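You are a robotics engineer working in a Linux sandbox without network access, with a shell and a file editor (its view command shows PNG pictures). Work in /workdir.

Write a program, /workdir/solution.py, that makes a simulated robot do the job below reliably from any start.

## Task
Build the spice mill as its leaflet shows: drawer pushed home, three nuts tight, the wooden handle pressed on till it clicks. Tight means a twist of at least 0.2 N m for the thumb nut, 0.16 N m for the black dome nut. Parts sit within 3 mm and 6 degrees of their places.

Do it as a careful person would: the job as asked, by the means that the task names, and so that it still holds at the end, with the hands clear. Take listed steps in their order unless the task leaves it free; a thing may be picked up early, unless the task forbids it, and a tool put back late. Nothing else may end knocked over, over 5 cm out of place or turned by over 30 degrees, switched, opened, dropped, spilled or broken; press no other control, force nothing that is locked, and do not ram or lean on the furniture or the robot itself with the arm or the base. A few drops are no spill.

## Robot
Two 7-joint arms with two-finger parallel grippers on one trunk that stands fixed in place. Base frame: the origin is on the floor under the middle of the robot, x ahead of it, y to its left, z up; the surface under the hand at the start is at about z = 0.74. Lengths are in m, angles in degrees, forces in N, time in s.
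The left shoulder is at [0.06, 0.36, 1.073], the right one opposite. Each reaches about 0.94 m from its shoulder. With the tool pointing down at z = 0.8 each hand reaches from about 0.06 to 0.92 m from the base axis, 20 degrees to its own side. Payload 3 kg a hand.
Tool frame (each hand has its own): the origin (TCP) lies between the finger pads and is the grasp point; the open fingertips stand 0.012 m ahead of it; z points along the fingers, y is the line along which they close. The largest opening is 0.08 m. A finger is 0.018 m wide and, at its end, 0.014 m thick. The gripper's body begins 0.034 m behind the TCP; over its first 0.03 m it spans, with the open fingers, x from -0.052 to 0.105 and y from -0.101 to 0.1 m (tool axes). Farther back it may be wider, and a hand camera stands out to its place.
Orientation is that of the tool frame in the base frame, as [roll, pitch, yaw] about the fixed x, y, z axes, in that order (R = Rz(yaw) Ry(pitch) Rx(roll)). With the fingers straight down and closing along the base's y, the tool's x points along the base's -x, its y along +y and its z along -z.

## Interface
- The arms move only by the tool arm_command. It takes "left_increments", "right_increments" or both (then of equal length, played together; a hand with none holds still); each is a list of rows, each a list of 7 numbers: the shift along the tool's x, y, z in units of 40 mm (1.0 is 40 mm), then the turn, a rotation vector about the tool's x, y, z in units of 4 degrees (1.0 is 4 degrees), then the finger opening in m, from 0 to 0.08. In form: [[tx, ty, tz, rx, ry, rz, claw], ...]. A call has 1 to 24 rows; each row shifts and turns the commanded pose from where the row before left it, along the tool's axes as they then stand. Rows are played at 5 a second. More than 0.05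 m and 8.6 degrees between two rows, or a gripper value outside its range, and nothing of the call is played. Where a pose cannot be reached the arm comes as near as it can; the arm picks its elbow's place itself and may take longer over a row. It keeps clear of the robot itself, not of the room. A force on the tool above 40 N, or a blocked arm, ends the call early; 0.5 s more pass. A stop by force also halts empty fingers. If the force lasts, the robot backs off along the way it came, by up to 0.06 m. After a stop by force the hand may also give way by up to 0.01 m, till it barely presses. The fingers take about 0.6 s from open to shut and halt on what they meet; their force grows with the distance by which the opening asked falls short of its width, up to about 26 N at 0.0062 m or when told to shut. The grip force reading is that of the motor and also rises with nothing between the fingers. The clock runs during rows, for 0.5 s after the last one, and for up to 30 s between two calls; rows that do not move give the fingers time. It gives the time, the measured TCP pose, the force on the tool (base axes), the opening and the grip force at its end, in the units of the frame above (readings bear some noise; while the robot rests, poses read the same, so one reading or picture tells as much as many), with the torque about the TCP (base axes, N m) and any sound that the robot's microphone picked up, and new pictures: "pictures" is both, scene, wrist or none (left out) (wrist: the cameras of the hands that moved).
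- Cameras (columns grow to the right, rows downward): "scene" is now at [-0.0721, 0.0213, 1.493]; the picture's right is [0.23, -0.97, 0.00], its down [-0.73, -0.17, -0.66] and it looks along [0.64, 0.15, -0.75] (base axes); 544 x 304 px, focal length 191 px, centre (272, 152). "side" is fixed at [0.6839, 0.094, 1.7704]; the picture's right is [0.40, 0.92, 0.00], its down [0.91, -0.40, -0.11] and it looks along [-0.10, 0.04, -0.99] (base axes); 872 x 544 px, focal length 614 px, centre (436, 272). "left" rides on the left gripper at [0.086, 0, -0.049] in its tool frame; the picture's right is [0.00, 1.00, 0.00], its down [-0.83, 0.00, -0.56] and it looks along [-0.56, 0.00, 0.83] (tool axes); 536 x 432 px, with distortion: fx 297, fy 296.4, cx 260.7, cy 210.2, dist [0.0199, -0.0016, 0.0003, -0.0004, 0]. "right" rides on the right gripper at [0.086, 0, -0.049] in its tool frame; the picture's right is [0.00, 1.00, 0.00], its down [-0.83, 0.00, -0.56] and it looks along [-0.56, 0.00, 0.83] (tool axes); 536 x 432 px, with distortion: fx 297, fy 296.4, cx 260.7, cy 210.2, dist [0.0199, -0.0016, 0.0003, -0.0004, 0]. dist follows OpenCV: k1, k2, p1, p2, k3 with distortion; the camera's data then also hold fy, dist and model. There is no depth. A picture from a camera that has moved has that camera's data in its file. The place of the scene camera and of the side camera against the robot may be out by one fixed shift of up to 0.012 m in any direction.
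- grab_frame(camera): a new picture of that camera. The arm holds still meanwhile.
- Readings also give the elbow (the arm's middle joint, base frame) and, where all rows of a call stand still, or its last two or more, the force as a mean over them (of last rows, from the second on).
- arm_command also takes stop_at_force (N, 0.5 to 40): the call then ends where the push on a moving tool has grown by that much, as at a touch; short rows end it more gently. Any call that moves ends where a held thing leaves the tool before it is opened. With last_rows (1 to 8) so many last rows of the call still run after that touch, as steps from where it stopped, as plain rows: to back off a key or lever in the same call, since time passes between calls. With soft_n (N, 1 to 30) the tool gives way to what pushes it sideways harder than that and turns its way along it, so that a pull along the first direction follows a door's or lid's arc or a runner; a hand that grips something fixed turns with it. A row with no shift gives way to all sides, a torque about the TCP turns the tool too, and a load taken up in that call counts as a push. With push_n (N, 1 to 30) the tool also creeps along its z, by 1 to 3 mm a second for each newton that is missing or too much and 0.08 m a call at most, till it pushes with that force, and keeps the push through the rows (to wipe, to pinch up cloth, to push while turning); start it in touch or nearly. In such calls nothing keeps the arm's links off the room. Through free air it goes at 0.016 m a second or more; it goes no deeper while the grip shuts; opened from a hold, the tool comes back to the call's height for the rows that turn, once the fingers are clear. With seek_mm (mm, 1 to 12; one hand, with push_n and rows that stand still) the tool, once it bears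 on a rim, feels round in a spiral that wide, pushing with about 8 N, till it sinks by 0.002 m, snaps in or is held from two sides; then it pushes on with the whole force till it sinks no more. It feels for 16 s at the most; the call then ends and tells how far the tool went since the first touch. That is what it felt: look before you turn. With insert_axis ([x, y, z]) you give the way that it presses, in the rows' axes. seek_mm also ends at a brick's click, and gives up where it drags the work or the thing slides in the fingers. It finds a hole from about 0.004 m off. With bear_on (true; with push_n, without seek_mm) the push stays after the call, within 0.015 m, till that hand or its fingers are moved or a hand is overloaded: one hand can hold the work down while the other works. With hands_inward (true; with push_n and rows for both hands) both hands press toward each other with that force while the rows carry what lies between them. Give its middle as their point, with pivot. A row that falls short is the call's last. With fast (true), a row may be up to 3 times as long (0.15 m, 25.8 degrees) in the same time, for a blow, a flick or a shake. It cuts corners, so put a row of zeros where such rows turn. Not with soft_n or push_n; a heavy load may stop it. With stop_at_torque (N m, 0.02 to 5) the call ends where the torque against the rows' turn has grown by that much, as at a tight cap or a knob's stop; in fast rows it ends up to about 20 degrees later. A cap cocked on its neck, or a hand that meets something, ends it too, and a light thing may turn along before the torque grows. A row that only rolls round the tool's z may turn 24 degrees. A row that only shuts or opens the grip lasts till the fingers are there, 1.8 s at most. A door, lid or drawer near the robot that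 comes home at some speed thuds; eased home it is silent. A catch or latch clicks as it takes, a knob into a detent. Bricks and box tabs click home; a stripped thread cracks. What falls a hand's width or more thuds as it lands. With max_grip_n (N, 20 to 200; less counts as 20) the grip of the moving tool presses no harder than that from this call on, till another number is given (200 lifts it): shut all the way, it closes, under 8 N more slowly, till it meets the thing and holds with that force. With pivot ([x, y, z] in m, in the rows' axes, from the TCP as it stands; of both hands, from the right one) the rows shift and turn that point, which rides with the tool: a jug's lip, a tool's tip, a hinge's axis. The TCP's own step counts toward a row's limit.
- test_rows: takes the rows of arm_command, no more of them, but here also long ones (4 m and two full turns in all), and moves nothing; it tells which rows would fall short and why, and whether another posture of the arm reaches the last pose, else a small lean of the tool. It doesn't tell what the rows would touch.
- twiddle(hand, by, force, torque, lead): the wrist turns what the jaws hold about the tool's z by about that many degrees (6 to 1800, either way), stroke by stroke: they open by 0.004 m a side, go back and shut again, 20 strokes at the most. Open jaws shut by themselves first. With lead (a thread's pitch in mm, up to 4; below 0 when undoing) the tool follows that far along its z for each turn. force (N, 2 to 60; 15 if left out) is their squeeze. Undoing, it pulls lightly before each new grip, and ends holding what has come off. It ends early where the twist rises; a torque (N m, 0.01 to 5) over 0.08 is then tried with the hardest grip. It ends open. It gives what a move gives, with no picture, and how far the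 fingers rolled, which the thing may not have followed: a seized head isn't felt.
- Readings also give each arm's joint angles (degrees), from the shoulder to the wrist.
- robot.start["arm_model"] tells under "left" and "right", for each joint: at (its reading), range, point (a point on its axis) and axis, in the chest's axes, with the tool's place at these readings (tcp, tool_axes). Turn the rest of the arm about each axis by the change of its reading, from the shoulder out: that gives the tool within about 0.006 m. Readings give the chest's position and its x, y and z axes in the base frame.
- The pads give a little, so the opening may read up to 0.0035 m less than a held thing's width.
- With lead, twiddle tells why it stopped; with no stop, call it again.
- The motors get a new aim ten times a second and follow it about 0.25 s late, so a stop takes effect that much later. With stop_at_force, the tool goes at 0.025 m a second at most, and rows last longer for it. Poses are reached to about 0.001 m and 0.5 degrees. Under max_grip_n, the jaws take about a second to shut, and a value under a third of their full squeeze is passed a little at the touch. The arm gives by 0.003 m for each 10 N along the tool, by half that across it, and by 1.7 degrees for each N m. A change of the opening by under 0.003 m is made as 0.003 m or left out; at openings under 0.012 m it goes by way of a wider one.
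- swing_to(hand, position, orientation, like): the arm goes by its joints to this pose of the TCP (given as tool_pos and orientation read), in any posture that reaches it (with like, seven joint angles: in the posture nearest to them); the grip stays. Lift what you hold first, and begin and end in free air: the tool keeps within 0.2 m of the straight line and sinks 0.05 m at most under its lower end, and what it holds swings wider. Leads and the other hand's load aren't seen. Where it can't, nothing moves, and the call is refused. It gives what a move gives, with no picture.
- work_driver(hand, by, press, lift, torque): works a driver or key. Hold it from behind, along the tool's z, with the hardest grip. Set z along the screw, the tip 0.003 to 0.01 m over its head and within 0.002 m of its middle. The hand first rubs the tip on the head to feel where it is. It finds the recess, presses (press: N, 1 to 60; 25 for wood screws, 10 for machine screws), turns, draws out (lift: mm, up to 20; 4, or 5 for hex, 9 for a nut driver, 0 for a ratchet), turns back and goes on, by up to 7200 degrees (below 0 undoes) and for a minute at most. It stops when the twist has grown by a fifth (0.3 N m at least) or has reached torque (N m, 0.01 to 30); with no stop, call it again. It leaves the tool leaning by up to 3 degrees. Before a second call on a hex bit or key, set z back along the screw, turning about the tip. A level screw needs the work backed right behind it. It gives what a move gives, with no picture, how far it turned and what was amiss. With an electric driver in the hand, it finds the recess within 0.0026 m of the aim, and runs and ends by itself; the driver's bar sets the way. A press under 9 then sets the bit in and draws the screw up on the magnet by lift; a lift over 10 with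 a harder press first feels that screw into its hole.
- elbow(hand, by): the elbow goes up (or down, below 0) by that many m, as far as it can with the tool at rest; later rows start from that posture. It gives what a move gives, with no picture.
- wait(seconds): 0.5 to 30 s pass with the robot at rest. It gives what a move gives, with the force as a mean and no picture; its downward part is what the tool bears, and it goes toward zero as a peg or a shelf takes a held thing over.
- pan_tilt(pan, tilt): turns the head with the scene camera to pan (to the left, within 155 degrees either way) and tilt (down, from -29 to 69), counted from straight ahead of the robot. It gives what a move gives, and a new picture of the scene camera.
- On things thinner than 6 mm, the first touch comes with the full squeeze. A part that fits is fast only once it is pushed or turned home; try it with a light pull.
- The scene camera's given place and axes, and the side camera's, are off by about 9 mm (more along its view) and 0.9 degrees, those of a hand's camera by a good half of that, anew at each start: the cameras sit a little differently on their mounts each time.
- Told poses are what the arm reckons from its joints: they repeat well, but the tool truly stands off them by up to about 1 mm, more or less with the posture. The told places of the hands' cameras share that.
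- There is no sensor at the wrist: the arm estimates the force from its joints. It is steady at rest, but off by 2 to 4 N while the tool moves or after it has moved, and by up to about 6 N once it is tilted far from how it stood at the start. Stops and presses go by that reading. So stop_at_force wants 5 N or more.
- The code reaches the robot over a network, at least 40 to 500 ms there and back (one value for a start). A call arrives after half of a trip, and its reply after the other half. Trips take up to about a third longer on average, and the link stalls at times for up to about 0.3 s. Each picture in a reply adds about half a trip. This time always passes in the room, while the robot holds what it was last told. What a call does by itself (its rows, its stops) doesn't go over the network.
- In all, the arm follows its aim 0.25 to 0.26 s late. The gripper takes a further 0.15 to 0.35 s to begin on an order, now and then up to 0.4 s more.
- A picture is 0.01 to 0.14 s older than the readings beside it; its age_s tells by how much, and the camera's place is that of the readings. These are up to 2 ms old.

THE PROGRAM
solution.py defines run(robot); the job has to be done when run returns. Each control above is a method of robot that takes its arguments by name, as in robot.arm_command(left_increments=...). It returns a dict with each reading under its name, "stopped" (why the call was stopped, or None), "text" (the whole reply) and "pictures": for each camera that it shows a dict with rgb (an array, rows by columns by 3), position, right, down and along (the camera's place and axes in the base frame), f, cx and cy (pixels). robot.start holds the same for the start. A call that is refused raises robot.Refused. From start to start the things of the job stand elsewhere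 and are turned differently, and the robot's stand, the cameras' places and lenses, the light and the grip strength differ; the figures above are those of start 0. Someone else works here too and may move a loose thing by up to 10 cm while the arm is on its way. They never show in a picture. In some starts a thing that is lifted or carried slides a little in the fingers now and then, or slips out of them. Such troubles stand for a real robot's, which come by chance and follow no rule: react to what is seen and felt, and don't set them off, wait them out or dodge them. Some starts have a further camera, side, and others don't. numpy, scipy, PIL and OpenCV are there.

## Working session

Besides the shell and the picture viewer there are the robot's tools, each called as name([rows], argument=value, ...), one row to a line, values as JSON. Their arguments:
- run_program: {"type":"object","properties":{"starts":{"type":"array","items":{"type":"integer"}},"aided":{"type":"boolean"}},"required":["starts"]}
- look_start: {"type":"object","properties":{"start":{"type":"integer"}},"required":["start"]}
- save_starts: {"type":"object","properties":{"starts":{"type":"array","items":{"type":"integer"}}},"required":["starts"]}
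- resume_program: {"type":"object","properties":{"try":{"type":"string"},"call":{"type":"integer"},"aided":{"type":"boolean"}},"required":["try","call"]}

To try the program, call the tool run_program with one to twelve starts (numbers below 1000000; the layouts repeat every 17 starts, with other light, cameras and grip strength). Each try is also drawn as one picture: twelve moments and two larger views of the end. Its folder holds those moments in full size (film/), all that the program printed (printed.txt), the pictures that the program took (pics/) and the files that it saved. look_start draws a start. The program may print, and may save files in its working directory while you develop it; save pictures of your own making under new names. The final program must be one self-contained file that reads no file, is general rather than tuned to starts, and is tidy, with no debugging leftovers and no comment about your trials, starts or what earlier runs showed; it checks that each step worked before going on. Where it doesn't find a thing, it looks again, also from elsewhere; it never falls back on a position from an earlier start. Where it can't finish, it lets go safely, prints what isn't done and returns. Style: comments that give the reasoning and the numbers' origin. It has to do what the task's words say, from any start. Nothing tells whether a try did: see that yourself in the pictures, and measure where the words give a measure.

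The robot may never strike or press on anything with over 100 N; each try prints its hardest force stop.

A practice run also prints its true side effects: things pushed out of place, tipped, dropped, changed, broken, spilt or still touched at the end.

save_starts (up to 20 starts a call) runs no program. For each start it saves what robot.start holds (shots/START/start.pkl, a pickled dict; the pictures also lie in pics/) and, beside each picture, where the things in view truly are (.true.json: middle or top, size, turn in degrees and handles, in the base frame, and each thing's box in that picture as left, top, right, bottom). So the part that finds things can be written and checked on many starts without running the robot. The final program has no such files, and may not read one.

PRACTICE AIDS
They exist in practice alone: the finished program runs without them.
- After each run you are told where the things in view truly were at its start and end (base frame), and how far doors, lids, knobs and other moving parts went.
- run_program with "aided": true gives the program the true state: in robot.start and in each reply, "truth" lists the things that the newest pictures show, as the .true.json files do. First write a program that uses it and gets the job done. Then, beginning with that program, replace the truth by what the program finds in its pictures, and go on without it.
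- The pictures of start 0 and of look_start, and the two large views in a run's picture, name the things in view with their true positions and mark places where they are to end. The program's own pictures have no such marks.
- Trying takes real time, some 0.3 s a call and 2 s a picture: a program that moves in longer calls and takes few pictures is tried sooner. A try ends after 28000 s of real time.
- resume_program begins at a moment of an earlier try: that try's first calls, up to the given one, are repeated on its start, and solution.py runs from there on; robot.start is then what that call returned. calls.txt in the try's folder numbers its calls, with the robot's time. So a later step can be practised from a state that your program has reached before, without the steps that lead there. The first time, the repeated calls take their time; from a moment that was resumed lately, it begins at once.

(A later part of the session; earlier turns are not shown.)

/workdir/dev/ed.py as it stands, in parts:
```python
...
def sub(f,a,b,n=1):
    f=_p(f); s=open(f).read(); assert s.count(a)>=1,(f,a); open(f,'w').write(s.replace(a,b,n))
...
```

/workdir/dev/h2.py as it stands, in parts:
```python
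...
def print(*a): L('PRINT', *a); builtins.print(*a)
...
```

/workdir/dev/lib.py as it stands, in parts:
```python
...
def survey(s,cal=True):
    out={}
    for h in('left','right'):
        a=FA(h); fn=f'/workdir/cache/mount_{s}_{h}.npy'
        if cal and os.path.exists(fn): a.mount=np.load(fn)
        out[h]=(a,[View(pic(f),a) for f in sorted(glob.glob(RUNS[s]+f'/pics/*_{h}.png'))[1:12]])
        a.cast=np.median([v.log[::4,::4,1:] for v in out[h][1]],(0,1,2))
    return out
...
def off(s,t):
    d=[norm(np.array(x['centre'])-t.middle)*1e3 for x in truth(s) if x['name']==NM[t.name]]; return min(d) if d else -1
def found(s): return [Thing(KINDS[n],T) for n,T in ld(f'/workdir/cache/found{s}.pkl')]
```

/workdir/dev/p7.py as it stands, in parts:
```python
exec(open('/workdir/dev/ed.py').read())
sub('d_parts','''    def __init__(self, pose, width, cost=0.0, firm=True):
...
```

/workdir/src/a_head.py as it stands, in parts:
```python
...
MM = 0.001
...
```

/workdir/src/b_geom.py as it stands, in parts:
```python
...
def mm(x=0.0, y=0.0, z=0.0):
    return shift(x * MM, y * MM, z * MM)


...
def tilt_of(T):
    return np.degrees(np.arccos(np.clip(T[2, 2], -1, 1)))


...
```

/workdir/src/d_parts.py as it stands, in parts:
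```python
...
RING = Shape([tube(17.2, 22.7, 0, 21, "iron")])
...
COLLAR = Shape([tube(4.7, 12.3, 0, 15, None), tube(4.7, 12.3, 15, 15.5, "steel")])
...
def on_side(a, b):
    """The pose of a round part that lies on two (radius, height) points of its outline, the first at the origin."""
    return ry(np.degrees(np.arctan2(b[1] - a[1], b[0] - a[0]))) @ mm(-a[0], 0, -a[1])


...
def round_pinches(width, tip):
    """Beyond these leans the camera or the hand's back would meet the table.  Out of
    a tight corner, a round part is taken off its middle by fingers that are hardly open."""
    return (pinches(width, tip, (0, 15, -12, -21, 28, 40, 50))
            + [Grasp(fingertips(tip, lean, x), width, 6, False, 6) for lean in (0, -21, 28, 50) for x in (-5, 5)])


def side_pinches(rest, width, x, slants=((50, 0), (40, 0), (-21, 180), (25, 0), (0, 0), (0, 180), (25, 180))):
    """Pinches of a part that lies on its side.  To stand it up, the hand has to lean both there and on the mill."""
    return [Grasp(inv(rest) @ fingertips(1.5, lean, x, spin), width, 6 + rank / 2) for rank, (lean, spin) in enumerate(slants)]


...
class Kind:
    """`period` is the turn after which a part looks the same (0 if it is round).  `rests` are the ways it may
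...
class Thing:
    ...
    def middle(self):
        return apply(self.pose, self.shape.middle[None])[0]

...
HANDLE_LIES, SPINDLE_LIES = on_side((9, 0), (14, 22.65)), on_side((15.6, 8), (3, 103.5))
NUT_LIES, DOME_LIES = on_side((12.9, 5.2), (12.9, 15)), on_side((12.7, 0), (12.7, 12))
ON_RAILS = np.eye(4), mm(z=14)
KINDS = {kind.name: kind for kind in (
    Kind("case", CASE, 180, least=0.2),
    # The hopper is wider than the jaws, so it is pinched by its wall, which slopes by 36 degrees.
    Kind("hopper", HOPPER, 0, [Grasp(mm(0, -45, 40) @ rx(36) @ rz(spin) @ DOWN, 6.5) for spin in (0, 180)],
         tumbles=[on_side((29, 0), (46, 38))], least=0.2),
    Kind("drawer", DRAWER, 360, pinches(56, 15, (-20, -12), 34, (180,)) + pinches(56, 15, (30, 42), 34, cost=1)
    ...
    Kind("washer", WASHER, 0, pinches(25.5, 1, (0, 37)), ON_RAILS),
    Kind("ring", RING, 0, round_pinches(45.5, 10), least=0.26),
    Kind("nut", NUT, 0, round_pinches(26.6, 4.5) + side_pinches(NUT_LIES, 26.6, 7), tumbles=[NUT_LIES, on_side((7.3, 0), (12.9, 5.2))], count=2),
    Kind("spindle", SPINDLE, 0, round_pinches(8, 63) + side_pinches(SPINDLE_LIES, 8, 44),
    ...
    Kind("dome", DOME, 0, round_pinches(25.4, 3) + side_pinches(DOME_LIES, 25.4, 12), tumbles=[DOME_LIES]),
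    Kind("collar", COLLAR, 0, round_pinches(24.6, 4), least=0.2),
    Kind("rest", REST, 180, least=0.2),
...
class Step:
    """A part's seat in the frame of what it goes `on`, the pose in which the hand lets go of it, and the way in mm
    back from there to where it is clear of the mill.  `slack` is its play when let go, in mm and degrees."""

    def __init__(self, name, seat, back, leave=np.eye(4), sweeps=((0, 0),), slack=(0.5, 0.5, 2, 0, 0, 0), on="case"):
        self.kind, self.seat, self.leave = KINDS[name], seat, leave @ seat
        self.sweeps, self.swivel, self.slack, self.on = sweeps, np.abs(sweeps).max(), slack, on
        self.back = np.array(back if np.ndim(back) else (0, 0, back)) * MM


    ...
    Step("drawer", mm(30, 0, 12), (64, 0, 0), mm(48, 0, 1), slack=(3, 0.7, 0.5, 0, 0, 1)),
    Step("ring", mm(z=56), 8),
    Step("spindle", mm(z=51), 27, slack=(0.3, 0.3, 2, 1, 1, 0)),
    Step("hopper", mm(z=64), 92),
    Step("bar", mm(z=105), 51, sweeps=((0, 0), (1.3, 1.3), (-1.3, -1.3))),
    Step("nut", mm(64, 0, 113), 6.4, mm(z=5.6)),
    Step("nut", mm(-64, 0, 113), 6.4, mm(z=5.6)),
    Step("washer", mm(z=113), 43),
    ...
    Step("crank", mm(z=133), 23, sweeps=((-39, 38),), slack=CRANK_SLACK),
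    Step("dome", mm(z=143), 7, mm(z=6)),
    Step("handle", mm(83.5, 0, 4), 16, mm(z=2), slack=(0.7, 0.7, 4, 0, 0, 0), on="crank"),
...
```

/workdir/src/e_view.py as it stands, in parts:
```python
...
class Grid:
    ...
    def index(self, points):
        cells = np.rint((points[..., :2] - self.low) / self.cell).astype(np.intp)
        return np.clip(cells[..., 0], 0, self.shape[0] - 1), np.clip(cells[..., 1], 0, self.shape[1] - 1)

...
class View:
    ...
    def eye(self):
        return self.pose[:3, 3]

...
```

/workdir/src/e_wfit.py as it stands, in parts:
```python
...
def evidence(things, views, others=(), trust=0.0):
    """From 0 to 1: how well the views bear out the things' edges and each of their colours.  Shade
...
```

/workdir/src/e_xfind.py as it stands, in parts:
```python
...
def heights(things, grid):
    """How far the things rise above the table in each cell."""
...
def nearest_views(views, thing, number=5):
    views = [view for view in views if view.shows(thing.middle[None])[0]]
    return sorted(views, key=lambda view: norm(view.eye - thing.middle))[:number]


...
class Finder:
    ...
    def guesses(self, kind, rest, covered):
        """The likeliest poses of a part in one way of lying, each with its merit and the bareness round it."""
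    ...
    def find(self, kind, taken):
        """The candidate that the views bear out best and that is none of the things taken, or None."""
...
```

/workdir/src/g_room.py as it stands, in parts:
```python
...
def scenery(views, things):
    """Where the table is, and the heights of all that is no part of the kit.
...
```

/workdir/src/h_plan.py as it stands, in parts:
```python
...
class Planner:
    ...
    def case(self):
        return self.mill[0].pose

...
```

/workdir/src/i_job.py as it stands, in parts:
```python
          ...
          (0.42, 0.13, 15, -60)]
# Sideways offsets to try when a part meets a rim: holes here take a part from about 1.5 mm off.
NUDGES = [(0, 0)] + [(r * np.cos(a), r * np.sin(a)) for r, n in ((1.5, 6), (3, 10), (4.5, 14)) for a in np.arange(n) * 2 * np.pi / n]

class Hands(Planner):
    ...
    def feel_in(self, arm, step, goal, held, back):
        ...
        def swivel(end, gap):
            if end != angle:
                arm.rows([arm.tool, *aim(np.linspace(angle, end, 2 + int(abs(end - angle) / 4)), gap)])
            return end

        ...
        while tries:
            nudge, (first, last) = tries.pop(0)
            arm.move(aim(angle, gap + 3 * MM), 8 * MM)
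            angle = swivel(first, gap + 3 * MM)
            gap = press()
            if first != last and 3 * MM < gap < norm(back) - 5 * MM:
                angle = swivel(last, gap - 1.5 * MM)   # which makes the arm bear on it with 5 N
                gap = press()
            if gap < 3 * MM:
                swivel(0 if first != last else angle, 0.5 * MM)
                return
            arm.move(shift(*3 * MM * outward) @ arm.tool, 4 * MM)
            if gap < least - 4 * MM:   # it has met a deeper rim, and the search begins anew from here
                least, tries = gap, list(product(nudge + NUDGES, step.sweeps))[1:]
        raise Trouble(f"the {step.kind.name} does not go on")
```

```bash
cd /workdir && cat src/e_xfind.py && cat dev/lib.py dev/o1.py dev/o2.py dev/emb.py && ls dev
```

```text
# ---------------------------------------------------------------------------
# Finding.  The views are laid over each other on level planes; a thing's edges
# and colours coincide only on the plane at their own height.
# ---------------------------------------------------------------------------

def remembered(method):
    """Keeps a method's results for as long as its object lives."""
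    @wraps(method)
    def recall(self, *key):
        memory = vars(self).setdefault(method.__name__ + "_memory", {})
        if key not in memory:
            memory[key] = method(self, *key)
        return memory[key]
    return recall


def some(rows, number):
    return np.random.default_rng(0).permutation(rows)[:number]


def disc(radius):
    return (np.hypot(*np.ogrid[-int(radius):int(radius) + 1, -int(radius):int(radius) + 1]) <= radius).astype(np.uint8)


def heights(things, grid):
    """How far the things rise above the table in each cell."""
    top = np.zeros(grid.shape, np.float32)
    for thing in things:
        points = apply(thing.pose, thing.shape.dust)
        np.maximum.at(top, grid.index(points), (points[:, 2] - TABLE).astype(np.float32))
    return top


def overlap(a, b, depth=2 * MM):
    """Whether two things cannot both be where they are thought to be."""
    if norm(a.middle - b.middle) > a.shape.radius + b.shape.radius:
        return False
    small, large = sorted((a, b), key=lambda thing: thing.shape.radius)
    points = apply(inv(large.pose) @ small.pose, small.shape.skin[:, :3])
    return (large.shape.distance(points, MM) < -depth).mean() > 0.05


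def nearest_views(views, thing, number=5):
    views = [view for view in views if view.shows(thing.middle[None])[0]]
    return sorted(views, key=lambda view: norm(view.eye - thing.middle))[:number]


def swivelled(thing):
    """From above, the heading of a small part on its side or of a leaning spindle does not show: so all are tried."""
    hub, tilt = apply(thing.pose, np.array([[0, 0, 12 * MM]]))[0], tilt_of(thing.pose)
    hides = not thing.kind.period and tilt > 20 and (tilt < 45 or thing.shape.radius < 0.025)
    return [Thing(thing.kind, shift(*hub) @ rz(turn) @ shift(*-hub) @ thing.pose) for turn in range(0, 360, 24 if hides else 360)]


def template(kind, rest):
    """What shows of a part from above: its edges, its colours, a ring of table round it, and a narrow halo at half its height."""
    thing, eye = Thing(kind, rest), np.array([0, 0, 5.0])
    edges, (skin, colours) = edges_toward(thing, eye), skin_toward(thing, eye)
    edges = edges[(np.abs(unit(edges[:, 3:])[:, 2]) < 0.5) & ~hidden(edges[:, :3], eye, [thing])]
    skin = np.c_[skin, colours][~hidden(skin, eye, [thing])]
    ring = np.mgrid[-0.1:0.1:4 * MM, -0.1:0.1:4 * MM, :1].reshape(3, -1).T
    gap = norm(ring[:, None, :2] - apply(rest, kind.shape.skin[:, :3])[:, :2], axis=2).min(1)
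    return (some(edges, 80), np.vstack([some(skin[skin[:, 3] == n], 24) for n in set(colours)]),
            some(ring[(gap > 7 * MM) & (gap < 16 * MM)], 32), some(ring[(gap > 5 * MM) & (gap < 9 * MM)], 32) + [0, 0, thing.middle[2]])


class Finder:
    LEVEL, WAYS, RIM = 4 * MM, 8, 56   # between planes; edge directions; cells round the grid

    def __init__(self, views, rests, table):
        self.views, self.rests, self.grid = views, rests, Grid((0.2, -0.4), (1, 0.7), 2 * MM)
        self.open = cv2.erode(np.uint8(table), disc(4))[GRID.index(self.grid.points(*np.indices(self.grid.shape)))]
        self.bare = self.total([view.bare for view in views], 0) > 0.25 * self.count(0)

    @remembered
    def marks(self, view, feature):
        """Where a view shows a material, or an edge whose normal has a certain direction on the table."""
        if feature in COLOURS:
            marks = likeness(view.colour, *COLOURS[feature])
        else:
            angle = 2 * np.radians(yaw_of(view.pose) - feature * 180 / self.WAYS)
            marks = np.clip(view.ridges @ np.float32([np.cos(angle), np.sin(angle)]), 0, 1)
        return (255 * marks * view.clear).astype(np.uint8)

    def total(self, pictures, level):
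        return sum(view.from_above(picture, self.grid, TABLE + level * self.LEVEL).astype(np.float32)
                   for view, picture in zip(self.views, pictures))

    @remembered
    def count(self, level):
        return self.total([view.clear for view in self.views], level) + 0.5

    @remembered
    def layer(self, level, feature):
        mean = self.total([self.marks(view, feature) for view in self.views], level) / self.count(level)
        return np.pad(mean.astype(np.uint8), self.RIM)

    def agreement(self, points, features, layer):
        """For each cell, the mean of the features at these points round it."""
        rows, columns = self.grid.shape
        total = np.zeros(self.grid.shape, np.uint16)
        cells = np.rint(points / [self.grid.cell, self.grid.cell, self.LEVEL]).astype(int) + [self.RIM, self.RIM, 0]
        for (i, j, level), feature in zip(cells, features):
            total += layer(level, feature)[i:i + rows, j:j + columns]
        return total.astype(np.float32) / (255 * len(points))

    def guesses(self, kind, rest, covered):
        """The likeliest poses of a part in one way of lying, each with its merit and the bareness round it."""
        edges, skin, ring, halo = template(kind, rest)
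        bare = np.pad(255 * np.uint16(self.bare | cv2.dilate(covered, disc(7))), self.RIM)
        period = 360 if 1 < tilt_of(rest) < 179 else kind.period or 1
        best, best_yaw, best_alone = np.zeros((3, *self.grid.shape), np.float32)
        for yaw in np.arange(0, period, np.degrees(4 * MM / kind.shape.radius)):
            T, ways = rz(yaw), np.degrees(np.arctan2(edges[:, 4], edges[:, 3])) + yaw + 90
            # What looks like a part on the leaflet, the wall or another thing has no bare table
            # round it, and its colour goes on beyond its outline.
            alone = np.clip(3 * self.agreement(apply(T, ring), ring, lambda *_: bare) - 1.25, 0.1, 1)
            alone *= np.clip(1.5 - 2.3 * self.agreement(apply(T, halo), [kind.shape.matt[0].colour] * len(halo), self.layer), 0.1, 1)
            merit = (alone * self.agreement(apply(T, edges[:, :3]), np.rint(ways * self.WAYS / 180) % self.WAYS, self.layer)
                     * self.agreement(apply(T, skin[:, :3]), [list(COLOURS)[int(n)] for n in skin[:, 3]], self.layer))
            better = merit > best
            best[better], best_yaw[better], best_alone[better] = merit[better], yaw, alone[better]
        best[cv2.dilate(covered, disc(2)) > 0] = 0
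        if any(rest is T for T in kind.tumbles):   # the leaflet's margin looks much like a spindle on its side
            best *= self.open
        for _ in range(16):
            i, j = np.unravel_index(np.argmax(best), best.shape)
            yield best[i, j], best_alone[i, j], Thing(kind, shift(*self.grid.points(i, j)) @ rz(best_yaw[i, j]) @ rest)
            cv2.circle(best, (int(j), int(i)), 6, 0, -1)

    def find(self, kind, taken):
        """The candidate that the views bear out best and that is none of the things taken, or None."""
        covered, rests = np.uint8(heights(taken, self.grid) > 0), self.rests(kind)
        guesses = sorted((guess for rest in rests for guess in self.guesses(kind, rest, covered)), key=lambda g: -g[0])
        guesses = [max(((alone * evidence([thing], nearest_views(self.views, thing, 3), taken), alone, thing)
                        for thing in swivelled(guess)), key=lambda guess: guess[0])
                   for merit, alone, guess in guesses[:24]
                   if merit > 0.4 * guesses[0][0] and not any(overlap(guess, other, 4 * MM) for other in taken)]
        best, found = kind.least, None
        for _, alone, thing in sorted(guesses, key=lambda guess: -guess[0])[:3 + len(rests)]:
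            views = nearest_views(self.views, thing)
            fit([thing], views, thing.doubt, taken)
            merit = alone * evidence([thing], views, taken)
            if merit > best and not any(overlap(thing, other) for other in taken):
                best, found = merit, thing
        return found
import glob,json,time,sys,os,pickle
from u import ld,montage,truth,start,offset
for f in sorted(glob.glob('/workdir/src/*.py')):
    if os.path.basename(f)[0] in globals().get('ONLY','abcdefgh'): exec(compile(open(f).read(),f,'exec'))
RUNS={int(r.split('start')[1]):r for r in sorted(glob.glob('/workdir/runs/02[013]_*'))+open('/workdir/cache/runs.txt').read().split()}
class FA:
    def __init__(s,side): s.side=side; s.mount=np.eye(4); s.opening=.08; s.wood=np.zeros(3)
def pic(f):
    p=json.load(open(f[:-4]+'.json')); p['rgb']=cv2.imread(f)[...,::-1].copy(); return p
def survey(s,cal=True):
    out={}
    for h in('left','right'):
        a=FA(h); fn=f'/workdir/cache/mount_{s}_{h}.npy'
        if cal and os.path.exists(fn): a.mount=np.load(fn)
        out[h]=(a,[View(pic(f),a) for f in sorted(glob.glob(RUNS[s]+f'/pics/*_{h}.png'))[1:12]])
        a.cast=np.median([v.log[::4,::4,1:] for v in out[h][1]],(0,1,2))
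    return out
VERB=False
class Th:
    def __init__(s,name,shape,pose): s.name,s.shape,s.pose=name,shape,pose
SH={'mill case':CASE,'mill drawer':DRAWER,'grinding ring':RING,'mill spindle':SPINDLE,'copper hopper':HOPPER,'bridge bar':BAR,'nylon washer':WASHER,'steel collar':COLLAR,'red crank':CRANK,'thumb nut':NUT,'black dome nut':DOME,'wooden crank handle':HANDLE,'mill parts rest':REST,'spindle holder':HOLDER}
def truths(s):
    out=[]
    for t in truth(s):
        if t['name'] in SH:
            sh=SH[t['name']]; out.append(Th(t['name'],sh,shift(*t['centre'])@rz(t['yaw'])@shift(*-sh.middle))); out[-1].t=t
    return out
def overlay(v,things,others=(),size=300,gain=1.5):
    o=Outline(things,v,others)
    if len(o.points)<3: return np.zeros((size,size,3),np.uint8)
    uv=v.project(o.points); c=(uv.min(0)+uv.max(0))/2; S=size/(np.ptp(uv,axis=0).max()*1.1+14)
    M=np.array([[S,0,size/2-S*c[0]],[0,S,size/2-S*c[1]]]); im=np.clip(cv2.warpAffine(v.rgb,M,(size,size),flags=cv2.INTER_CUBIC)*gain,0,255).astype(np.uint8)
    for p in uv@M[:,:2].T+M[:,2]: cv2.circle(im,tuple(np.round(p*16).astype(int)),12,(0,255,255),-1,shift=4)
    return im
def nearest(V,t,n=4):
    c=apply(t.pose,t.shape.middle[None]); return sorted([v for v in V if v.shows(c)[0]],key=lambda v:norm(v.eye-c[0]))[:n]
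NM={'case':'mill case','drawer':'mill drawer','ring':'grinding ring','spindle':'mill spindle','hopper':'copper hopper','bar':'bridge bar','washer':'nylon washer','collar':'steel collar','crank':'red crank','nut':'thumb nut','dome':'black dome nut','handle':'wooden crank handle','rest':'mill parts rest','holder':'spindle holder'}
def off(s,t):
    d=[norm(np.array(x['centre'])-t.middle)*1e3 for x in truth(s) if x['name']==NM[t.name]]; return min(d) if d else -1
def found(s): return [Thing(KINDS[n],T) for n,T in ld(f'/workdir/cache/found{s}.pkl')]
TOPPLE={'spindle':(25,0),'nut':(80,45),'dome':(70,25)}
ATTEMPTS=1
_persist=Builder.persist
Builder.persist=lambda s,step: STEPS.index(step)<3 and _persist(s,step)
Builder.rest=lambda s:None
# emb.py RUN STEP -> o_state.py (for resume_program)
import sys,glob,pickle,zlib,base64
d=glob.glob(f'/workdir/runs/{sys.argv[1]}*')[0]; b=open(f'{d}/state{sys.argv[2]}.pkl','rb').read(); n=pickle.loads(b)['n']
open('/workdir/dev/o_state.py','w').write(f"import zlib,base64\nSTATE=pickle.loads(zlib.decompress(base64.b64decode({base64.b64encode(zlib.compress(b))!r})))\nN0={n}\n")
print('resume at',n); print(*open(d+'/calls.txt').read().split('\n')[n-3:n+3],sep='\n')
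base0.py
c1.py
c2.py
c3.py
cal.py
e1.py
ed.py
emb.py
f1.py
f2.py
f3.py
fit0.py
g1.py
g2.py
g3.py
gaps.py
gchk.py
h1.py
h2.py
head0.py
ih.py
ih2.py
k.py
kin0.py
lib.py
m0.py
m1.py
m2.py
m3.py
m4.py
m5.py
mem.py
mk.sh
mk2.sh
o1.py
o2.py
o_state.py
old_wfit.py
op1.py
p1.py
p2.py
p3.py
p4.py
p5.py
p6.py
p7.py
parts0.py
plot.py
q.py
s1.py
s2.py
s3.py
short.sh
sim.py
simall.sh
st1.py
sv.py
t1.py
t10.py
t11.py
t12.py
t13.py
t14.py
t15.py
t16.py
t17.py
t18.py
t2.py
t3.py
t4.py
t40.py
t5.py
t6.py
t7.py
t8.py
t9.py
tr.py
u.py
v1.py
v10.py
v11.py
v12.py
v13.py
v15.py
v16.py
v17.py
v18.py
v2.py
v20.py
v21.py
v22.py
v3.py
v4.py
v5.py
v6.py
v7.py
v8.py
v9.py
w1.py
w2.py
w3.py
```

```bash
cd /workdir && cat dev/ed.py && python3 - <<'E'
exec(open('/workdir/dev/ed.py').read())
sub('i_job','''holes here take a part from about 1.5 mm off.
NUDGES = [(0, 0)] + [(r * np.cos(a), r * np.sin(a)) for r, n in ((1.5, 6), (3, 10), (4.5, 14)) for a in np.arange(n) * 2 * np.pi / n]''',
'''the closest holes here take a part from 0.7 mm off.
NUDGES = [(0, 0)] + [(r * np.cos(a), r * np.sin(a)) for r, n in ((1, 6), (2, 10), (3.1, 12), (4.4, 15)) for a in np.arange(n) * 2 * np.pi / n]''')
sub('i_job','''            if gap < 3 * MM:
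                swivel(0''','''            if gap < step.sunk:
                swivel(0''')
sub('d_parts','''`slack` is its play when let go, in mm and degrees."""

    def __init__(self, name, seat, back, leave=np.eye(4), sweeps=((0, 0),), slack=(0.5, 0.5, 2, 0, 0, 0), on="case"):
        self.kind, self.seat, self.leave = KINDS[name], seat, leave @ seat
''','''`slack` is its play when let go, in mm and degrees.
    It has `sunk` when it is within so many mm of that pose, which is well below the last rim that it can meet."""

    def __init__(self, name, seat, back, leave=np.eye(4), sweeps=((0, 0),), slack=(0.5, 0.5, 2, 0, 0, 0), sunk=5, on="case"):
        self.kind, self.seat, self.leave, self.sunk = KINDS[name], seat, leave @ seat, sunk * MM
''')
sub('d_parts','Step("ring", mm(z=56), 8),','Step("ring", mm(z=56), 8, sunk=3.5),')
sub('d_parts','slack=(0.3, 0.3, 2, 1, 1, 0)),','slack=(0.3, 0.3, 2, 1, 1, 0), sunk=3.3),')
sub('d_parts','Step("nut", mm(64, 0, 113), 6.4, mm(z=5.6)),','Step("nut", mm(64, 0, 113), 6.4, mm(z=5.6), sunk=3),')
sub('d_parts','Step("nut", mm(-64, 0, 113), 6.4, mm(z=5.6)),','Step("nut", mm(-64, 0, 113), 6.4, mm(z=5.6), sunk=3),')
sub('d_parts','Step("dome", mm(z=143), 7, mm(z=6)),','Step("dome", mm(z=143), 7, mm(z=6), sunk=3.5),')
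sub('d_parts','''on_side((12.7, 0), (12.7, 12))
''','''on_side((12.7, 0), (12.7, 12))
RING_LIES, COLLAR_LIES = on_side((22.7, 0), (22.7, 21)), on_side((12.3, 0), (12.3, 15))
''')
sub('d_parts','Kind("ring", RING, 0, round_pinches(45.5, 10), least=0.26),','Kind("ring", RING, 0, round_pinches(45.5, 10) + side_pinches(RING_LIES, 45.5, 12), tumbles=[RING_LIES], least=0.26),')
sub('d_parts','Kind("collar", COLLAR, 0, round_pinches(24.6, 4), least=0.2),','Kind("collar", COLLAR, 0, round_pinches(24.6, 4) + side_pinches(COLLAR_LIES, 24.6, 8), tumbles=[COLLAR_LIES], least=0.2),')
E
cat dev/v22.py | head -40; cat src/e_wfit.py
```

```text
import os
os.chdir('/workdir')
def _p(f): return f if os.path.exists(f) else f'src/{f}.py'
def sub(f,a,b,n=1):
    f=_p(f); s=open(f).read(); assert s.count(a)>=1,(f,a); open(f,'w').write(s.replace(a,b,n))
def cut(f,a,b,new):
    f=_p(f); s=open(f).read(); i=s.index(a); j=s.index(b,i) if b else len(s); open(f,'w').write(s[:i]+new+s[j:])
exec(open('lib.py').read())
exec(open('w1.py').read().split("def parts_of")[1].split("if __name__")[0].join(["def parts_of",""]).replace('.tolist()',''))
s=0; S=survey(s); V=[v for a,vs in S.values() for v in vs]; F=Finder(V,(.2,-.4),(1.,.7)); T=found(s)
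k=KINDS['crank']; before=T[:5]
cov=np.uint8(heights(before,F.grid)>0)
G=sorted((g for r in k.rests for g in F.guesses(k,r,cov)),key=lambda g:-g[0])
for m,a,t in G[:5]: print(round(m,3),round(a,2),t.middle.round(2),round(tilt_of(t.pose)))
f=F.find(k,before); print(f.middle,tilt_of(f.pose))
for v in nearest_views(V,f): print(parts_of(f,v))
cv2.imwrite('/workdir/pics/w1.png',cv2.resize(np.uint8(F.bare)[::-1,::-1]*255,None,fx=1.5,fy=1.5))
# ---------------------------------------------------------------------------
# Measuring: a thing's pose is changed until its edges lie on the pictures'.
# ---------------------------------------------------------------------------

def hidden(points, eye, things):
    """Which of the points the things hide from the eye."""
    covered = np.zeros(len(points), bool)
    for thing in things:
        p, e = np.split(apply(inv(thing.pose), np.vstack([points, eye])), [-1])
        way = unit(e - p) + 1e-9
        a, b = (thing.shape.low - p) / way, (thing.shape.high - p) / way
        enter, leave = np.maximum(np.minimum(a, b).max(1), 0.8 * MM), np.maximum(a, b).min(1)
        k = (enter < leave) & ~covered
        if k.any():
            depth = enter[k, None] + (leave - enter)[k, None] * np.linspace(0, 1, 32) ** 1.5
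            covered[k] = (thing.shape.distance(p[k, None] + depth[..., None] * way[k, None], 0.1 * MM) < -0.03 * MM).any(1)
    return covered


def edges_toward(thing, eye):
    """The thing's sharp edges and the rims of its curved faces: points, and steps along them."""
    curved = thing.shape.curved
    sight = unit(apply(inv(thing.pose), eye[None]) - curved[:, :3])
    along = np.cross(sight, curved[:, 3:])
    rim = np.abs((sight * curved[:, 3:]).sum(1)) < np.radians(3) * norm(along, axis=1)
    rows = np.vstack([thing.shape.edges, np.c_[curved[rim, :3], unit(along[rim])]])
    return np.c_[apply(thing.pose, rows[:, :3]), rows[:, 3:] @ thing.pose[:3, :3].T * thing.shape.step]


def skin_toward(thing, eye):
    """Points of the faces that are turned to the eye, and their colours' numbers."""
    skin = thing.shape.skin
    points = apply(thing.pose, skin[:, :3])
    facing = (unit(eye - points) * (skin[:, 3:6] @ thing.pose[:3, :3].T)).sum(1) > 0.4
    facing &= skin[:, 6] < len(COLOURS)
    return points[facing], skin[facing, 6].astype(int)


class Outline:
    """The edges of some things that a view should show."""

    def __init__(self, things, view, others):
        rows = np.vstack([edges_toward(thing, view.eye) for thing in things])
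        rows = rows[view.shows(rows[:, :3])]
        rows = rows[~hidden(rows[:, :3], view.eye, [*things, *others])]
        along = view.project(rows[:, :3] + rows[:, 3:]) - view.project(rows[:, :3])
        self.view, self.points, self.normals = view, rows[:, :3], unit(along[:, ::-1] * [1, -1])
        self.spacing = norm(along, axis=1)
        self.weights = np.minimum(self.spacing, 4)   # the pixels that each point stands for

    def strength(self, pixels, k=slice(None)):
        return (sample(self.view.ridges, pixels, cv2.INTER_CUBIC) * doubled(self.normals[k])).sum(-1)

    def support(self, changes):
        """The length of edge in the picture that each change of pose would explain."""
        every = 1 + len(self.points) // 150
        k = slice(None, None, every)
        pixels, now, normals = self.view.project(apply(changes, self.points[k])), self.view.project(self.points[k]), self.normals[k]
        # Edges that run side by side must not all claim one strong edge of the picture.
        across, along = (np.abs(((now - now[:, None]) * way[:, None]).sum(-1)) for way in (normals, normals[:, ::-1] * [1, -1]))
        i, j = np.nonzero((np.abs(normals @ normals.T) > 0.97) & (along < every * self.spacing[k] / 2) & (across > 3) & (across < 30))
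        crowd = 1 + (np.abs(((pixels[:, j] - pixels[:, i]) * normals[i]).sum(-1)) < 2) @ np.eye(len(now), dtype=np.float32)[i]
        return every * (np.clip(self.strength(pixels, k), 0, 1) / crowd) @ self.weights[k]

    def offsets(self, pixels, reach):
        """How far along each normal the picture's edge lies, and how clear it is."""
        steps = np.arange(-reach, reach + 0.1, 0.25)[:, None]
        strength = self.strength(pixels + steps[..., None] * self.normals)
        best = np.argmax(strength * np.exp(-0.5 * (steps / reach) ** 2), 0)
        peak = np.take_along_axis(strength, best[None], 0)[0]
        return steps[best, 0], np.clip(peak - 0.15, 0, 0.7) * (np.abs(steps[best, 0]) < reach)


SCATTER = np.random.default_rng(0).normal(size=(7500, 6))


def fit(things, views, doubt, others=(), frame=None):
    """Moves the things as one onto their edges.  `doubt` is how far off they may be along and
    about the axes, in mm and degrees: those of `frame`, or else level ones through their middle."""
    frame = shift(*things[0].middle) if frame is None else frame
    scale = np.r_[np.multiply(doubt[:3], MM), np.radians(doubt[3:])]
    poses, x = [thing.pose for thing in things], np.zeros(6)

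    def change(x):
        return frame @ twist(x * scale) @ inv(frame)

    def outlines():
        for thing, T in zip(things, poses):
            thing.pose = change(x) @ T
        return [each for each in (Outline(things, view, others) for view in views) if len(each.points)], inv(change(x))

    seen, undo = outlines()
    if not seen:
        return
    length = sum(each.weights.sum() for each in seen)
    # A single view is a close one, where a millimetre is many pixels: it needs the most trials.
    best, count = x[None], len(SCATTER) // len(views) ** 2
    for breadth in 1.6 if len(views) == 1 else 1, 0.4, 0.15:
        trials = np.vstack([best, np.resize(best, (count, 6)) + breadth * SCATTER[:count]])
        merit = sum(each.support(change(trials) @ undo) for each in seen) / length - 0.004 * (trials ** 2).sum(1)
        best, count = trials[np.argsort(-merit)[:1 + count // 400]], max(300, count // 3)
    x = best[0]
    seen, undo = outlines()
    for reach in 3, 2.5, 2, 1.5, 1.5:
        normal, pull = np.eye(6), -x
        nudged = change(x + np.vstack([np.zeros(6), 0.01 * np.eye(6)])) @ undo
        for each in seen:
            pixels = each.view.project(apply(nudged, each.points))
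            slopes = ((pixels[1:] - pixels[0]) * each.normals).sum(-1) / 0.01
            offset, clarity = each.offsets(pixels[0], reach)
            # About ten pixels of an edge make one measurement that is good to a pixel.
            weight = each.weights * clarity / 5 / (1 + (2 * offset / reach) ** 2)
            normal, pull = normal + slopes * weight @ slopes.T, pull + slopes * weight @ offset
        x = x + np.linalg.solve(normal, pull)
    for thing, T in zip(things, poses):
        thing.pose = change(x) @ T
    first = things[0]
    if tilt_of(first.pose) < 8 and first.middle[2] - first.shape.middle[2] < TABLE + 2.5 * MM and len(things) == 1:
        # What is all but flat on the table is flat.
        first.pose = shift(*first.middle[:2], TABLE) @ rz(yaw_of(first.pose)) @ shift(*-first.shape.middle[:2])


CONVINCING = 0.2   # parts score 0.3 to 0.8; knots, shadows and print stay under this


def evidence(things, views, others=(), trust=0.0):
    """From 0 to 1: how well the views bear out the things' edges and each of their colours.  Shade
    falsifies colours from close by, so for what is expected some of that is taken on trust."""
    edge, length, alike, count = 0, 0, np.zeros(len(COLOURS)), np.zeros(len(COLOURS))
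    for view in views:
        outline = Outline(things, view, others)
        edge, length = edge + outline.support(np.eye(4)[None])[0], length + outline.weights.sum()
        points, colours = map(np.concatenate, zip(*(skin_toward(thing, view.eye) for thing in things)))
        seen = view.shows(points) & ~hidden(points, view.eye, [*things, *others])
        means, spreads = np.array(list(COLOURS.values()))[colours[seen]].swapaxes(0, 1)
        np.add.at(alike, colours[seen], likeness(sample(view.colour, view.project(points[seen])[None])[0], means, spreads))
        np.add.at(count, colours[seen], 1)
    weight = np.minimum(count, 20 * len(views))   # a small knob tells as much as a long wall
    return edge / (length + 30) * (trust + (1 - trust) * weight @ (alike / np.maximum(count, 1)) / (weight.sum() + 1))


END_WALL = np.array(list(product([72], (-38, -10, 10, 38), (18, 24, 30)))) * MM


def openness(end, views, others):
    """Votes that the case is open at the end to which this pose's x points.  The opening shows
    the grey floor between walnut walls; the closed end is as red in the middle as at its sides."""
    points, votes = apply(end, END_WALL), 0
    for view in views:
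        facing = unit(view.eye - points.mean(0)) @ end[:3, 0]
        if facing > 0.33 and view.shows(points).all() and not hidden(points, view.eye, others).any():
            red = np.median(sample(blur(view.colour, 1), view.project(points)[None])[0, :, 1].reshape(4, 3), 1)
            votes += facing * np.sign(red[[0, 3]].mean() - red[1:3].mean() - 0.18)
    return votes
```

```bash
cd /workdir && python3 - <<'E'
exec(open('/workdir/dev/ed.py').read())
sub('d_parts','''NUT_LIES, DOME_LIES = on_side((12.9, 5.2), (12.9, 15)), on_side((12.7, 0), (12.7, 12))
RING_LIES, COLLAR_LIES = on_side((22.7, 0), (22.7, 21)), on_side((12.3, 0), (12.3, 15))
''','''NUT_LIES, DOME_LIES, COLLAR_LIES = (on_side((radius, 0), (radius, 1)) for radius in (12.9, 12.7, 12.3))
''')
sub('d_parts','Kind("ring", RING, 0, round_pinches(45.5, 10) + side_pinches(RING_LIES, 45.5, 12), tumbles=[RING_LIES], least=0.26),','Kind("ring", RING, 0, round_pinches(45.5, 10), least=0.26),')
sub('d_parts','side_pinches(NUT_LIES, 26.6, 7)','side_pinches(NUT_LIES, 26.6, 12)')
E
cd dev && python3 - <<'E'
exec(open('lib.py').read())
np.set_printoptions(precision=4,suppress=True)
old=on_side((12.9,5.2),(12.9,15)); print(old,NUT_LIES)
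a=side_pinches(old,26.6,7)[0].pose; b=side_pinches(NUT_LIES,26.6,12)[0].pose; print(a,b)
E
ls ../cache | tr '\n' ' '; cat v21.py | head -30
```

```text
[[ 0.      0.      1.     -0.0052]
 [ 0.      1.      0.      0.    ]
 [-1.      0.      0.      0.0129]
 [ 0.      0.      0.      1.    ]] [[ 0.      0.      1.     -0.    ]
 [ 0.      1.      0.      0.    ]
 [-1.      0.      0.      0.0129]
 [ 0.      0.      0.      1.    ]]
[[-0.766   0.      0.6428 -0.0032]
 [ 0.      1.      0.      0.    ]
 [-0.6428  0.     -0.766   0.0122]
 [ 0.      0.      0.      1.    ]] [[-0.766   0.      0.6428 -0.0032]
 [ 0.      1.      0.      0.    ]
 [-0.6428  0.     -0.766   0.012 ]
 [ 0.      0.      0.      1.    ]]
flip0.pkl flip1.pkl flip10.pkl flip11.pkl flip12.pkl flip13.pkl flip14.pkl flip15.pkl flip16.pkl flip2.pkl flip3.pkl flip4.pkl flip5.pkl flip6.pkl flip7.pkl flip8.pkl flip9.pkl found0.pkl found1.pkl found10.pkl found11.pkl found12.pkl found13.pkl found14.pkl found15.pkl found16.pkl found2.pkl found3.pkl found4.pkl found5.pkl found6.pkl found7.pkl found8.pkl found9.pkl inhand.pkl mount_0_left.npy mount_0_right.npy mount_10_left.npy mount_10_right.npy mount_11_left.npy mount_11_right.npy mount_12_left.npy mount_12_right.npy mount_13_left.npy mount_13_right.npy mount_14_left.npy mount_14_right.npy mount_15_left.npy mount_15_right.npy mount_16_left.npy mount_16_right.npy mount_1_left.npy mount_1_right.npy mount_2_left.npy mount_2_right.npy mount_3_left.npy mount_3_right.npy mount_4_left.npy mount_4_right.npy mount_5_left.npy mount_5_right.npy mount_6_left.npy mount_6_right.npy mount_7_left.npy mount_7_right.npy mount_8_left.npy mount_8_right.npy mount_9_left.npy mount_9_right.npy runs.txt top0.pkl top1.pkl top10.pkl top11.pkl top12.pkl top13.pkl top14.pkl top15.pkl top16.pkl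 top2.pkl top3.pkl top4.pkl top5.pkl top6.pkl top7.pkl top8.pkl top9.pkl # pictures of true and false candidates
exec(open('lib.py').read())
exec(open('w1.py').read().split("def parts_of")[1].split("if __name__")[0].join(["def parts_of",""]))
rows=[]
for s,name in [(0,'crank'),(9,'crank'),(13,'crank'),(2,'collar'),(10,'collar'),(2,'handle')]:
    S=survey(s); V=[v for a,vs in S.values() for v in vs]; F=Finder(V,(.2,-.4),(1.,.7)); T=found(s)
    t=[x for x in T if x.name==name][0]; before=[x for x in T if list(KINDS).index(x.name)<=list(KINDS).index(name)]
    f=F.find(t.kind,before); row=[]
    for x in t,f:
        vs=nearest_views(V,x); print(s,name,len(vs),x.middle.round(2),[f'{norm(v.eye-x.middle):.2f}:{evidence(x,[v]):.2f}' for v in vs],parts_of(x,vs[0]).replace('999999','').replace('000000','')[:60])
        row+=[overlay(v,[x],size=200) for v in (vs*3)[:3]]
    rows.append(np.hstack(row))
cv2.imwrite('/workdir/pics/w1.png',np.vstack(rows)[...,::-1])
```

```bash
cd /workdir/dev && cat > v23.py <<'E'
# finder with tumbles allowed, on surveys where all stand as at the start
exec(open('lib.py').read())
names=sys.argv[1].split(',')
for s in map(int,sys.argv[2:] or range(17)):
    S=survey(s); V=[v for a,vs in S.values() for v in vs]; T=found(s)
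    table=scenery(V,T)[0]
    F=Finder(V,lambda k:k.rests+k.tumbles,table); out=[]
    for name in names:
        t=[x for x in T if x.name==name][0]; rest=[x for x in T if x is not t]
        f=F.find(t.kind,rest)
        out.append(f'{name} '+(f'{norm(f.middle-t.middle)*1e3:.1f}mm tilt {tilt_of(f.pose):.0f}' if f else 'None'))
    print(s,*out,sep=' | ',flush=True)
E
(timeout 560 python3 v23.py collar 0 1 2 3 4 5 6 7 8 > /tmp/a.txt 2>&1 &) ; timeout 560 python3 v23.py collar 9 10 11 12 13 14 15 16; sleep 20; cat /tmp/a.txt
```

```text
9 | collar 666.7mm tilt 90
10 | collar 0.2mm tilt 0
11 | collar 0.1mm tilt 0
12 | collar 0.0mm tilt 0
13 | collar 593.3mm tilt 90
14 | collar 0.0mm tilt 0
15 | collar 0.1mm tilt 0
16 | collar 0.1mm tilt 0
0 | collar 623.2mm tilt 90
1 | collar 0.2mm tilt 0
2 | collar 338.1mm tilt 90
3 | collar 0.1mm tilt 0
4 | collar 0.4mm tilt 0
5 | collar 430.7mm tilt 90
6 | collar 0.1mm tilt 0
7 | collar 640.3mm tilt 90
8 | collar 0.1mm tilt 0
```

```bash
cd /workdir && python3 - <<'E'
exec(open('/workdir/dev/ed.py').read())
sub('d_parts','''NUT_LIES, DOME_LIES, COLLAR_LIES = (on_side((radius, 0), (radius, 1)) for radius in (12.9, 12.7, 12.3))
''','''NUT_LIES, DOME_LIES = on_side((12.9, 5.2), (12.9, 15)), on_side((12.7, 0), (12.7, 12))
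''')
sub('d_parts','side_pinches(NUT_LIES, 26.6, 12)','side_pinches(NUT_LIES, 26.6, 7)')
sub('d_parts','round_pinches(24.6, 4) + side_pinches(COLLAR_LIES, 24.6, 8), tumbles=[COLLAR_LIES], least','round_pinches(24.6, 4), least')
E
cd dev; (timeout 560 python3 v23.py nut,dome,spindle,hopper,handle 0 1 2 3 4 5 6 7 8 > /tmp/a.txt 2>&1 &) ; timeout 560 python3 v23.py nut,dome,spindle,hopper,handle 9 10 11 12 13 14 15 16; sleep 40; cat /tmp/a.txt
```

```text
9 | nut 0.1mm tilt 0 | dome 0.0mm tilt 0 | spindle 0.5mm tilt 0 | hopper 0.0mm tilt 0 | handle 0.1mm tilt 78
10 | nut 0.4mm tilt 0 | dome 0.0mm tilt 0 | spindle 2.1mm tilt 0 | hopper 0.0mm tilt 0 | handle 0.0mm tilt 78
11 | nut 0.1mm tilt 0 | dome 0.0mm tilt 0 | spindle 1.0mm tilt 0 | hopper 0.0mm tilt 0 | handle 0.0mm tilt 78
12 | nut 0.3mm tilt 0 | dome 0.0mm tilt 0 | spindle 0.1mm tilt 0 | hopper 0.0mm tilt 0 | handle 0.0mm tilt 78
13 | nut 0.3mm tilt 0 | dome 0.0mm tilt 0 | spindle 1.4mm tilt 0 | hopper 0.1mm tilt 0 | handle 0.0mm tilt 78
14 | nut 0.3mm tilt 0 | dome 0.0mm tilt 0 | spindle None | hopper 0.0mm tilt 0 | handle 0.0mm tilt 78
15 | nut 0.2mm tilt 0 | dome 0.0mm tilt 0 | spindle 0.4mm tilt 0 | hopper 0.0mm tilt 0 | handle 0.0mm tilt 78
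16 | nut 0.1mm tilt 0 | dome 0.0mm tilt 0 | spindle 0.1mm tilt 0 | hopper 0.0mm tilt 0 | handle 0.0mm tilt 78
0 | nut 0.2mm tilt 0 | dome 0.0mm tilt 0 | spindle 0.3mm tilt 0 | hopper 0.0mm tilt 0 | handle 0.0mm tilt 78
1 | nut 0.1mm tilt 0 | dome 0.0mm tilt 0 | spindle 0.1mm tilt 0 | hopper 0.0mm tilt 0 | handle 0.0mm tilt 78
2 | nut 0.1mm tilt 0 | dome 0.0mm tilt 0 | spindle 0.6mm tilt 0 | hopper 0.0mm tilt 0 | handle 0.0mm tilt 78
3 | nut 0.2mm tilt 0 | dome 0.0mm tilt 0 | spindle 1.1mm tilt 0 | hopper 0.0mm tilt 0 | handle 0.0mm tilt 78
4 | nut 0.2mm tilt 0 | dome 0.0mm tilt 0 | spindle 0.0mm tilt 0 | hopper 0.2mm tilt 0 | handle 0.0mm tilt 78
5 | nut 0.2mm tilt 0 | dome 0.0mm tilt 0 | spindle 0.0mm tilt 0 | hopper 0.0mm tilt 0 | handle 0.0mm tilt 78
6 | nut 0.5mm tilt 0 | dome 0.0mm tilt 0 | spindle 0.5mm tilt 0 | hopper 0.0mm tilt 0 | handle 0.2mm tilt 78
7 | nut 0.2mm tilt 0 | dome 0.0mm tilt 0 | spindle 0.1mm tilt 0 | hopper 0.0mm tilt 0 | handle 0.0mm tilt 78
8 | nut 0.0mm tilt 0 | dome 0.0mm tilt 0 | spindle 0.1mm tilt 0 | hopper 0.0mm tilt 0 | handle 0.0mm tilt 78
```

```bash
cd /workdir/dev && python3 - <<'E'
exec(open('lib.py').read())
s=14
S=survey(s); V=[v for a,vs in S.values() for v in vs]; T=found(s)
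table=scenery(V,T)[0]
t=[x for x in T if x.name=='spindle'][0]; rest=[x for x in T if x is not t]
for x in T: print(x.name,x.middle.round(3), round(norm(x.middle[:2]-t.middle[:2])*1e3))
for rests in (lambda k:k.rests, lambda k:k.rests+k.tumbles):
  for taken in rest,[x for x in T if list(KINDS).index(x.name)<list(KINDS).index('spindle')]:
    F=Finder(V,rests,table)
    cov=np.uint8(heights(taken,F.grid)>0)
    G=sorted((g for r in rests(t.kind) for g in F.guesses(t.kind,r,cov)),key=lambda g:-g[0])
    print([(round(m,3),round(a,2),round(norm(x.middle-t.middle)*1e3),round(tilt_of(x.pose))) for m,a,x in G[:8]])
    f=F.find(t.kind,taken); print(f and (norm(f.middle-t.middle)*1e3,tilt_of(f.pose)), evidence([t],nearest_views(V,t),taken))
E
```

```text
case [0.63  0.177 0.802] 130
hopper [0.656 0.305 0.76 ] 175
drawer [ 0.358 -0.016  0.758] 439
bar [ 0.652 -0.144  0.758] 325
crank [0.578 0.024 0.749] 228
washer [ 0.768 -0.117  0.756] 280
ring [0.715 0.475 0.75 ] 315
nut [0.48  0.458 0.747] 406
nut [0.551 0.495 0.747] 391
spindle [0.759 0.163 0.792] 0
dome [0.512 0.098 0.751] 256
collar [0.641 0.391 0.748] 256
rest [ 0.706 -0.145  0.747] 313
holder [0.504 0.349 0.749] 315
handle [ 0.474 -0.093  0.753] 383
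[(np.float32(0.104), np.float32(0.96), 1, 0), (np.float32(0.073), np.float32(0.92), 324, 0), (np.float32(0.071), np.float32(0.72), 373, 0), (np.float32(0.069), np.float32(0.74), 421, 0), (np.float32(0.061), np.float32(0.96), 13, 0), (np.float32(0.06), np.float32(0.95), 14, 0), (np.float32(0.058), np.float32(1.0), 179, 0), (np.float32(0.055), np.float32(0.93), 278, 0)]
(np.float64(0.6494172110077204), np.float64(0.0)) 0.3233780595345898
[(np.float32(0.104), np.float32(0.96), 1, 0), (np.float32(0.073), np.float32(0.92), 324, 0), (np.float32(0.071), np.float32(0.72), 373, 0), (np.float32(0.069), np.float32(0.74), 421, 0), (np.float32(0.061), np.float32(0.96), 13, 0), (np.float32(0.06), np.float32(0.95), 14, 0), (np.float32(0.058), np.float32(1.0), 179, 0), (np.float32(0.055), np.float32(0.93), 278, 0)]
(np.float64(0.6494172110077204), np.float64(0.0)) 0.3233780595345898
[(np.float32(0.181), np.float32(0.93), 334, 24), (np.float32(0.177), np.float32(0.81), 382, 98), (np.float32(0.171), np.float32(1.0), 323, 24), (np.float32(0.156), np.float32(0.98), 19, 24), (np.float32(0.152), np.float32(0.81), 380, 98), (np.float32(0.146), np.float32(0.91), 376, 98), (np.float32(0.144), np.float32(0.97), 336, 24), (np.float32(0.139), np.float32(0.9), 391, 98)]
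None 0.3233780595345898
[(np.float32(0.181), np.float32(0.93), 334, 24), (np.float32(0.177), np.float32(0.81), 382, 98), (np.float32(0.171), np.float32(1.0), 323, 24), (np.float32(0.156), np.float32(0.98), 19, 24), (np.float32(0.152), np.float32(0.81), 380, 98), (np.float32(0.146), np.float32(0.91), 376, 98), (np.float32(0.144), np.float32(0.97), 336, 24), (np.float32(0.139), np.float32(0.9), 391, 98)]
None 0.3233780595345898
```

```bash
cd /workdir && python3 - <<'E'
exec(open('/workdir/dev/ed.py').read())
sub('e_xfind','''        guesses = sorted((guess for rest in rests for guess in self.guesses(kind, rest, covered)), key=lambda g: -g[0])
''','''        ranked = [(rank, *guess) for rest in rests for rank, guess in enumerate(self.guesses(kind, rest, covered))]
        merits = sorted((merit for _, merit, _, _ in ranked), reverse=True)[:24]
        # Merits do not compare well between the ways of lying, so the best two of each way get a closer look in any case.
''')
sub('e_xfind','''                   for merit, alone, guess in guesses[:24]
                   if merit > 0.4 * guesses[0][0] and not any''','''                   for rank, merit, alone, guess in ranked
                   if (rank < 2 or merit >= max(merits[-1], 0.4 * merits[0])) and not any''')
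E
cd dev; (timeout 570 python3 v23.py nut,dome,spindle,crank,handle 0 1 2 3 4 5 6 7 8 > /tmp/a.txt 2>&1 &) ; timeout 570 python3 v23.py nut,dome,spindle,crank,handle 9 10 11 12 13 14 15 16; sleep 30; cat /tmp/a.txt
```

```text
9 | nut 0.1mm tilt 0 | dome 0.0mm tilt 0 | spindle 0.5mm tilt 0 | crank 0.0mm tilt 41 | handle 0.1mm tilt 78
10 | nut 0.4mm tilt 0 | dome 0.0mm tilt 0 | spindle 2.1mm tilt 0 | crank 1.7mm tilt 35 | handle 0.0mm tilt 78
11 | nut 0.1mm tilt 0 | dome 0.0mm tilt 0 | spindle 1.0mm tilt 0 | crank 1.3mm tilt 0 | handle 0.0mm tilt 78
12 | nut 0.3mm tilt 0 | dome 0.0mm tilt 0 | spindle 0.1mm tilt 0 | crank 0.9mm tilt 3 | handle 0.0mm tilt 78
13 | nut 0.3mm tilt 0 | dome 0.0mm tilt 0 | spindle 1.4mm tilt 0 | crank 3.4mm tilt 0 | handle 0.0mm tilt 78
14 | nut 0.3mm tilt 0 | dome 0.0mm tilt 0 | spindle 0.6mm tilt 0 | crank 1.5mm tilt 0 | handle 0.0mm tilt 78
15 | nut 0.2mm tilt 0 | dome 0.0mm tilt 0 | spindle 0.4mm tilt 0 | crank 2.3mm tilt 11 | handle 0.0mm tilt 78
16 | nut 0.1mm tilt 0 | dome 0.0mm tilt 0 | spindle 0.1mm tilt 0 | crank 0.1mm tilt 7 | handle 0.0mm tilt 78
0 | nut 0.2mm tilt 0 | dome 0.0mm tilt 0 | spindle 0.3mm tilt 0 | crank 0.7mm tilt 33 | handle 0.0mm tilt 78
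1 | nut 0.1mm tilt 0 | dome 0.0mm tilt 0 | spindle 0.1mm tilt 0 | crank 0.6mm tilt 0 | handle 0.0mm tilt 78
2 | nut 0.1mm tilt 0 | dome 0.0mm tilt 0 | spindle 0.6mm tilt 0 | crank 0.2mm tilt 11 | handle 0.0mm tilt 78
3 | nut 0.2mm tilt 0 | dome 0.0mm tilt 0 | spindle 1.1mm tilt 0 | crank 0.0mm tilt 36 | handle 0.0mm tilt 78
4 | nut 0.2mm tilt 0 | dome 0.0mm tilt 0 | spindle 0.0mm tilt 0 | crank 0.8mm tilt 0 | handle 0.0mm tilt 78
5 | nut 0.2mm tilt 0 | dome 0.0mm tilt 0 | spindle 0.0mm tilt 0 | crank 0.6mm tilt 0 | handle 0.0mm tilt 78
6 | nut 0.5mm tilt 0 | dome 0.0mm tilt 0 | spindle 0.5mm tilt 0 | crank 0.4mm tilt 0 | handle 0.2mm tilt 78
7 | nut 0.2mm tilt 0 | dome 0.0mm tilt 0 | spindle 0.1mm tilt 0 | crank 0.5mm tilt 0 | handle 0.0mm tilt 78
8 | nut 0.0mm tilt 0 | dome 0.0mm tilt 0 | spindle 0.1mm tilt 0 | crank 0.3mm tilt 0 | handle 0.0mm tilt 78
```

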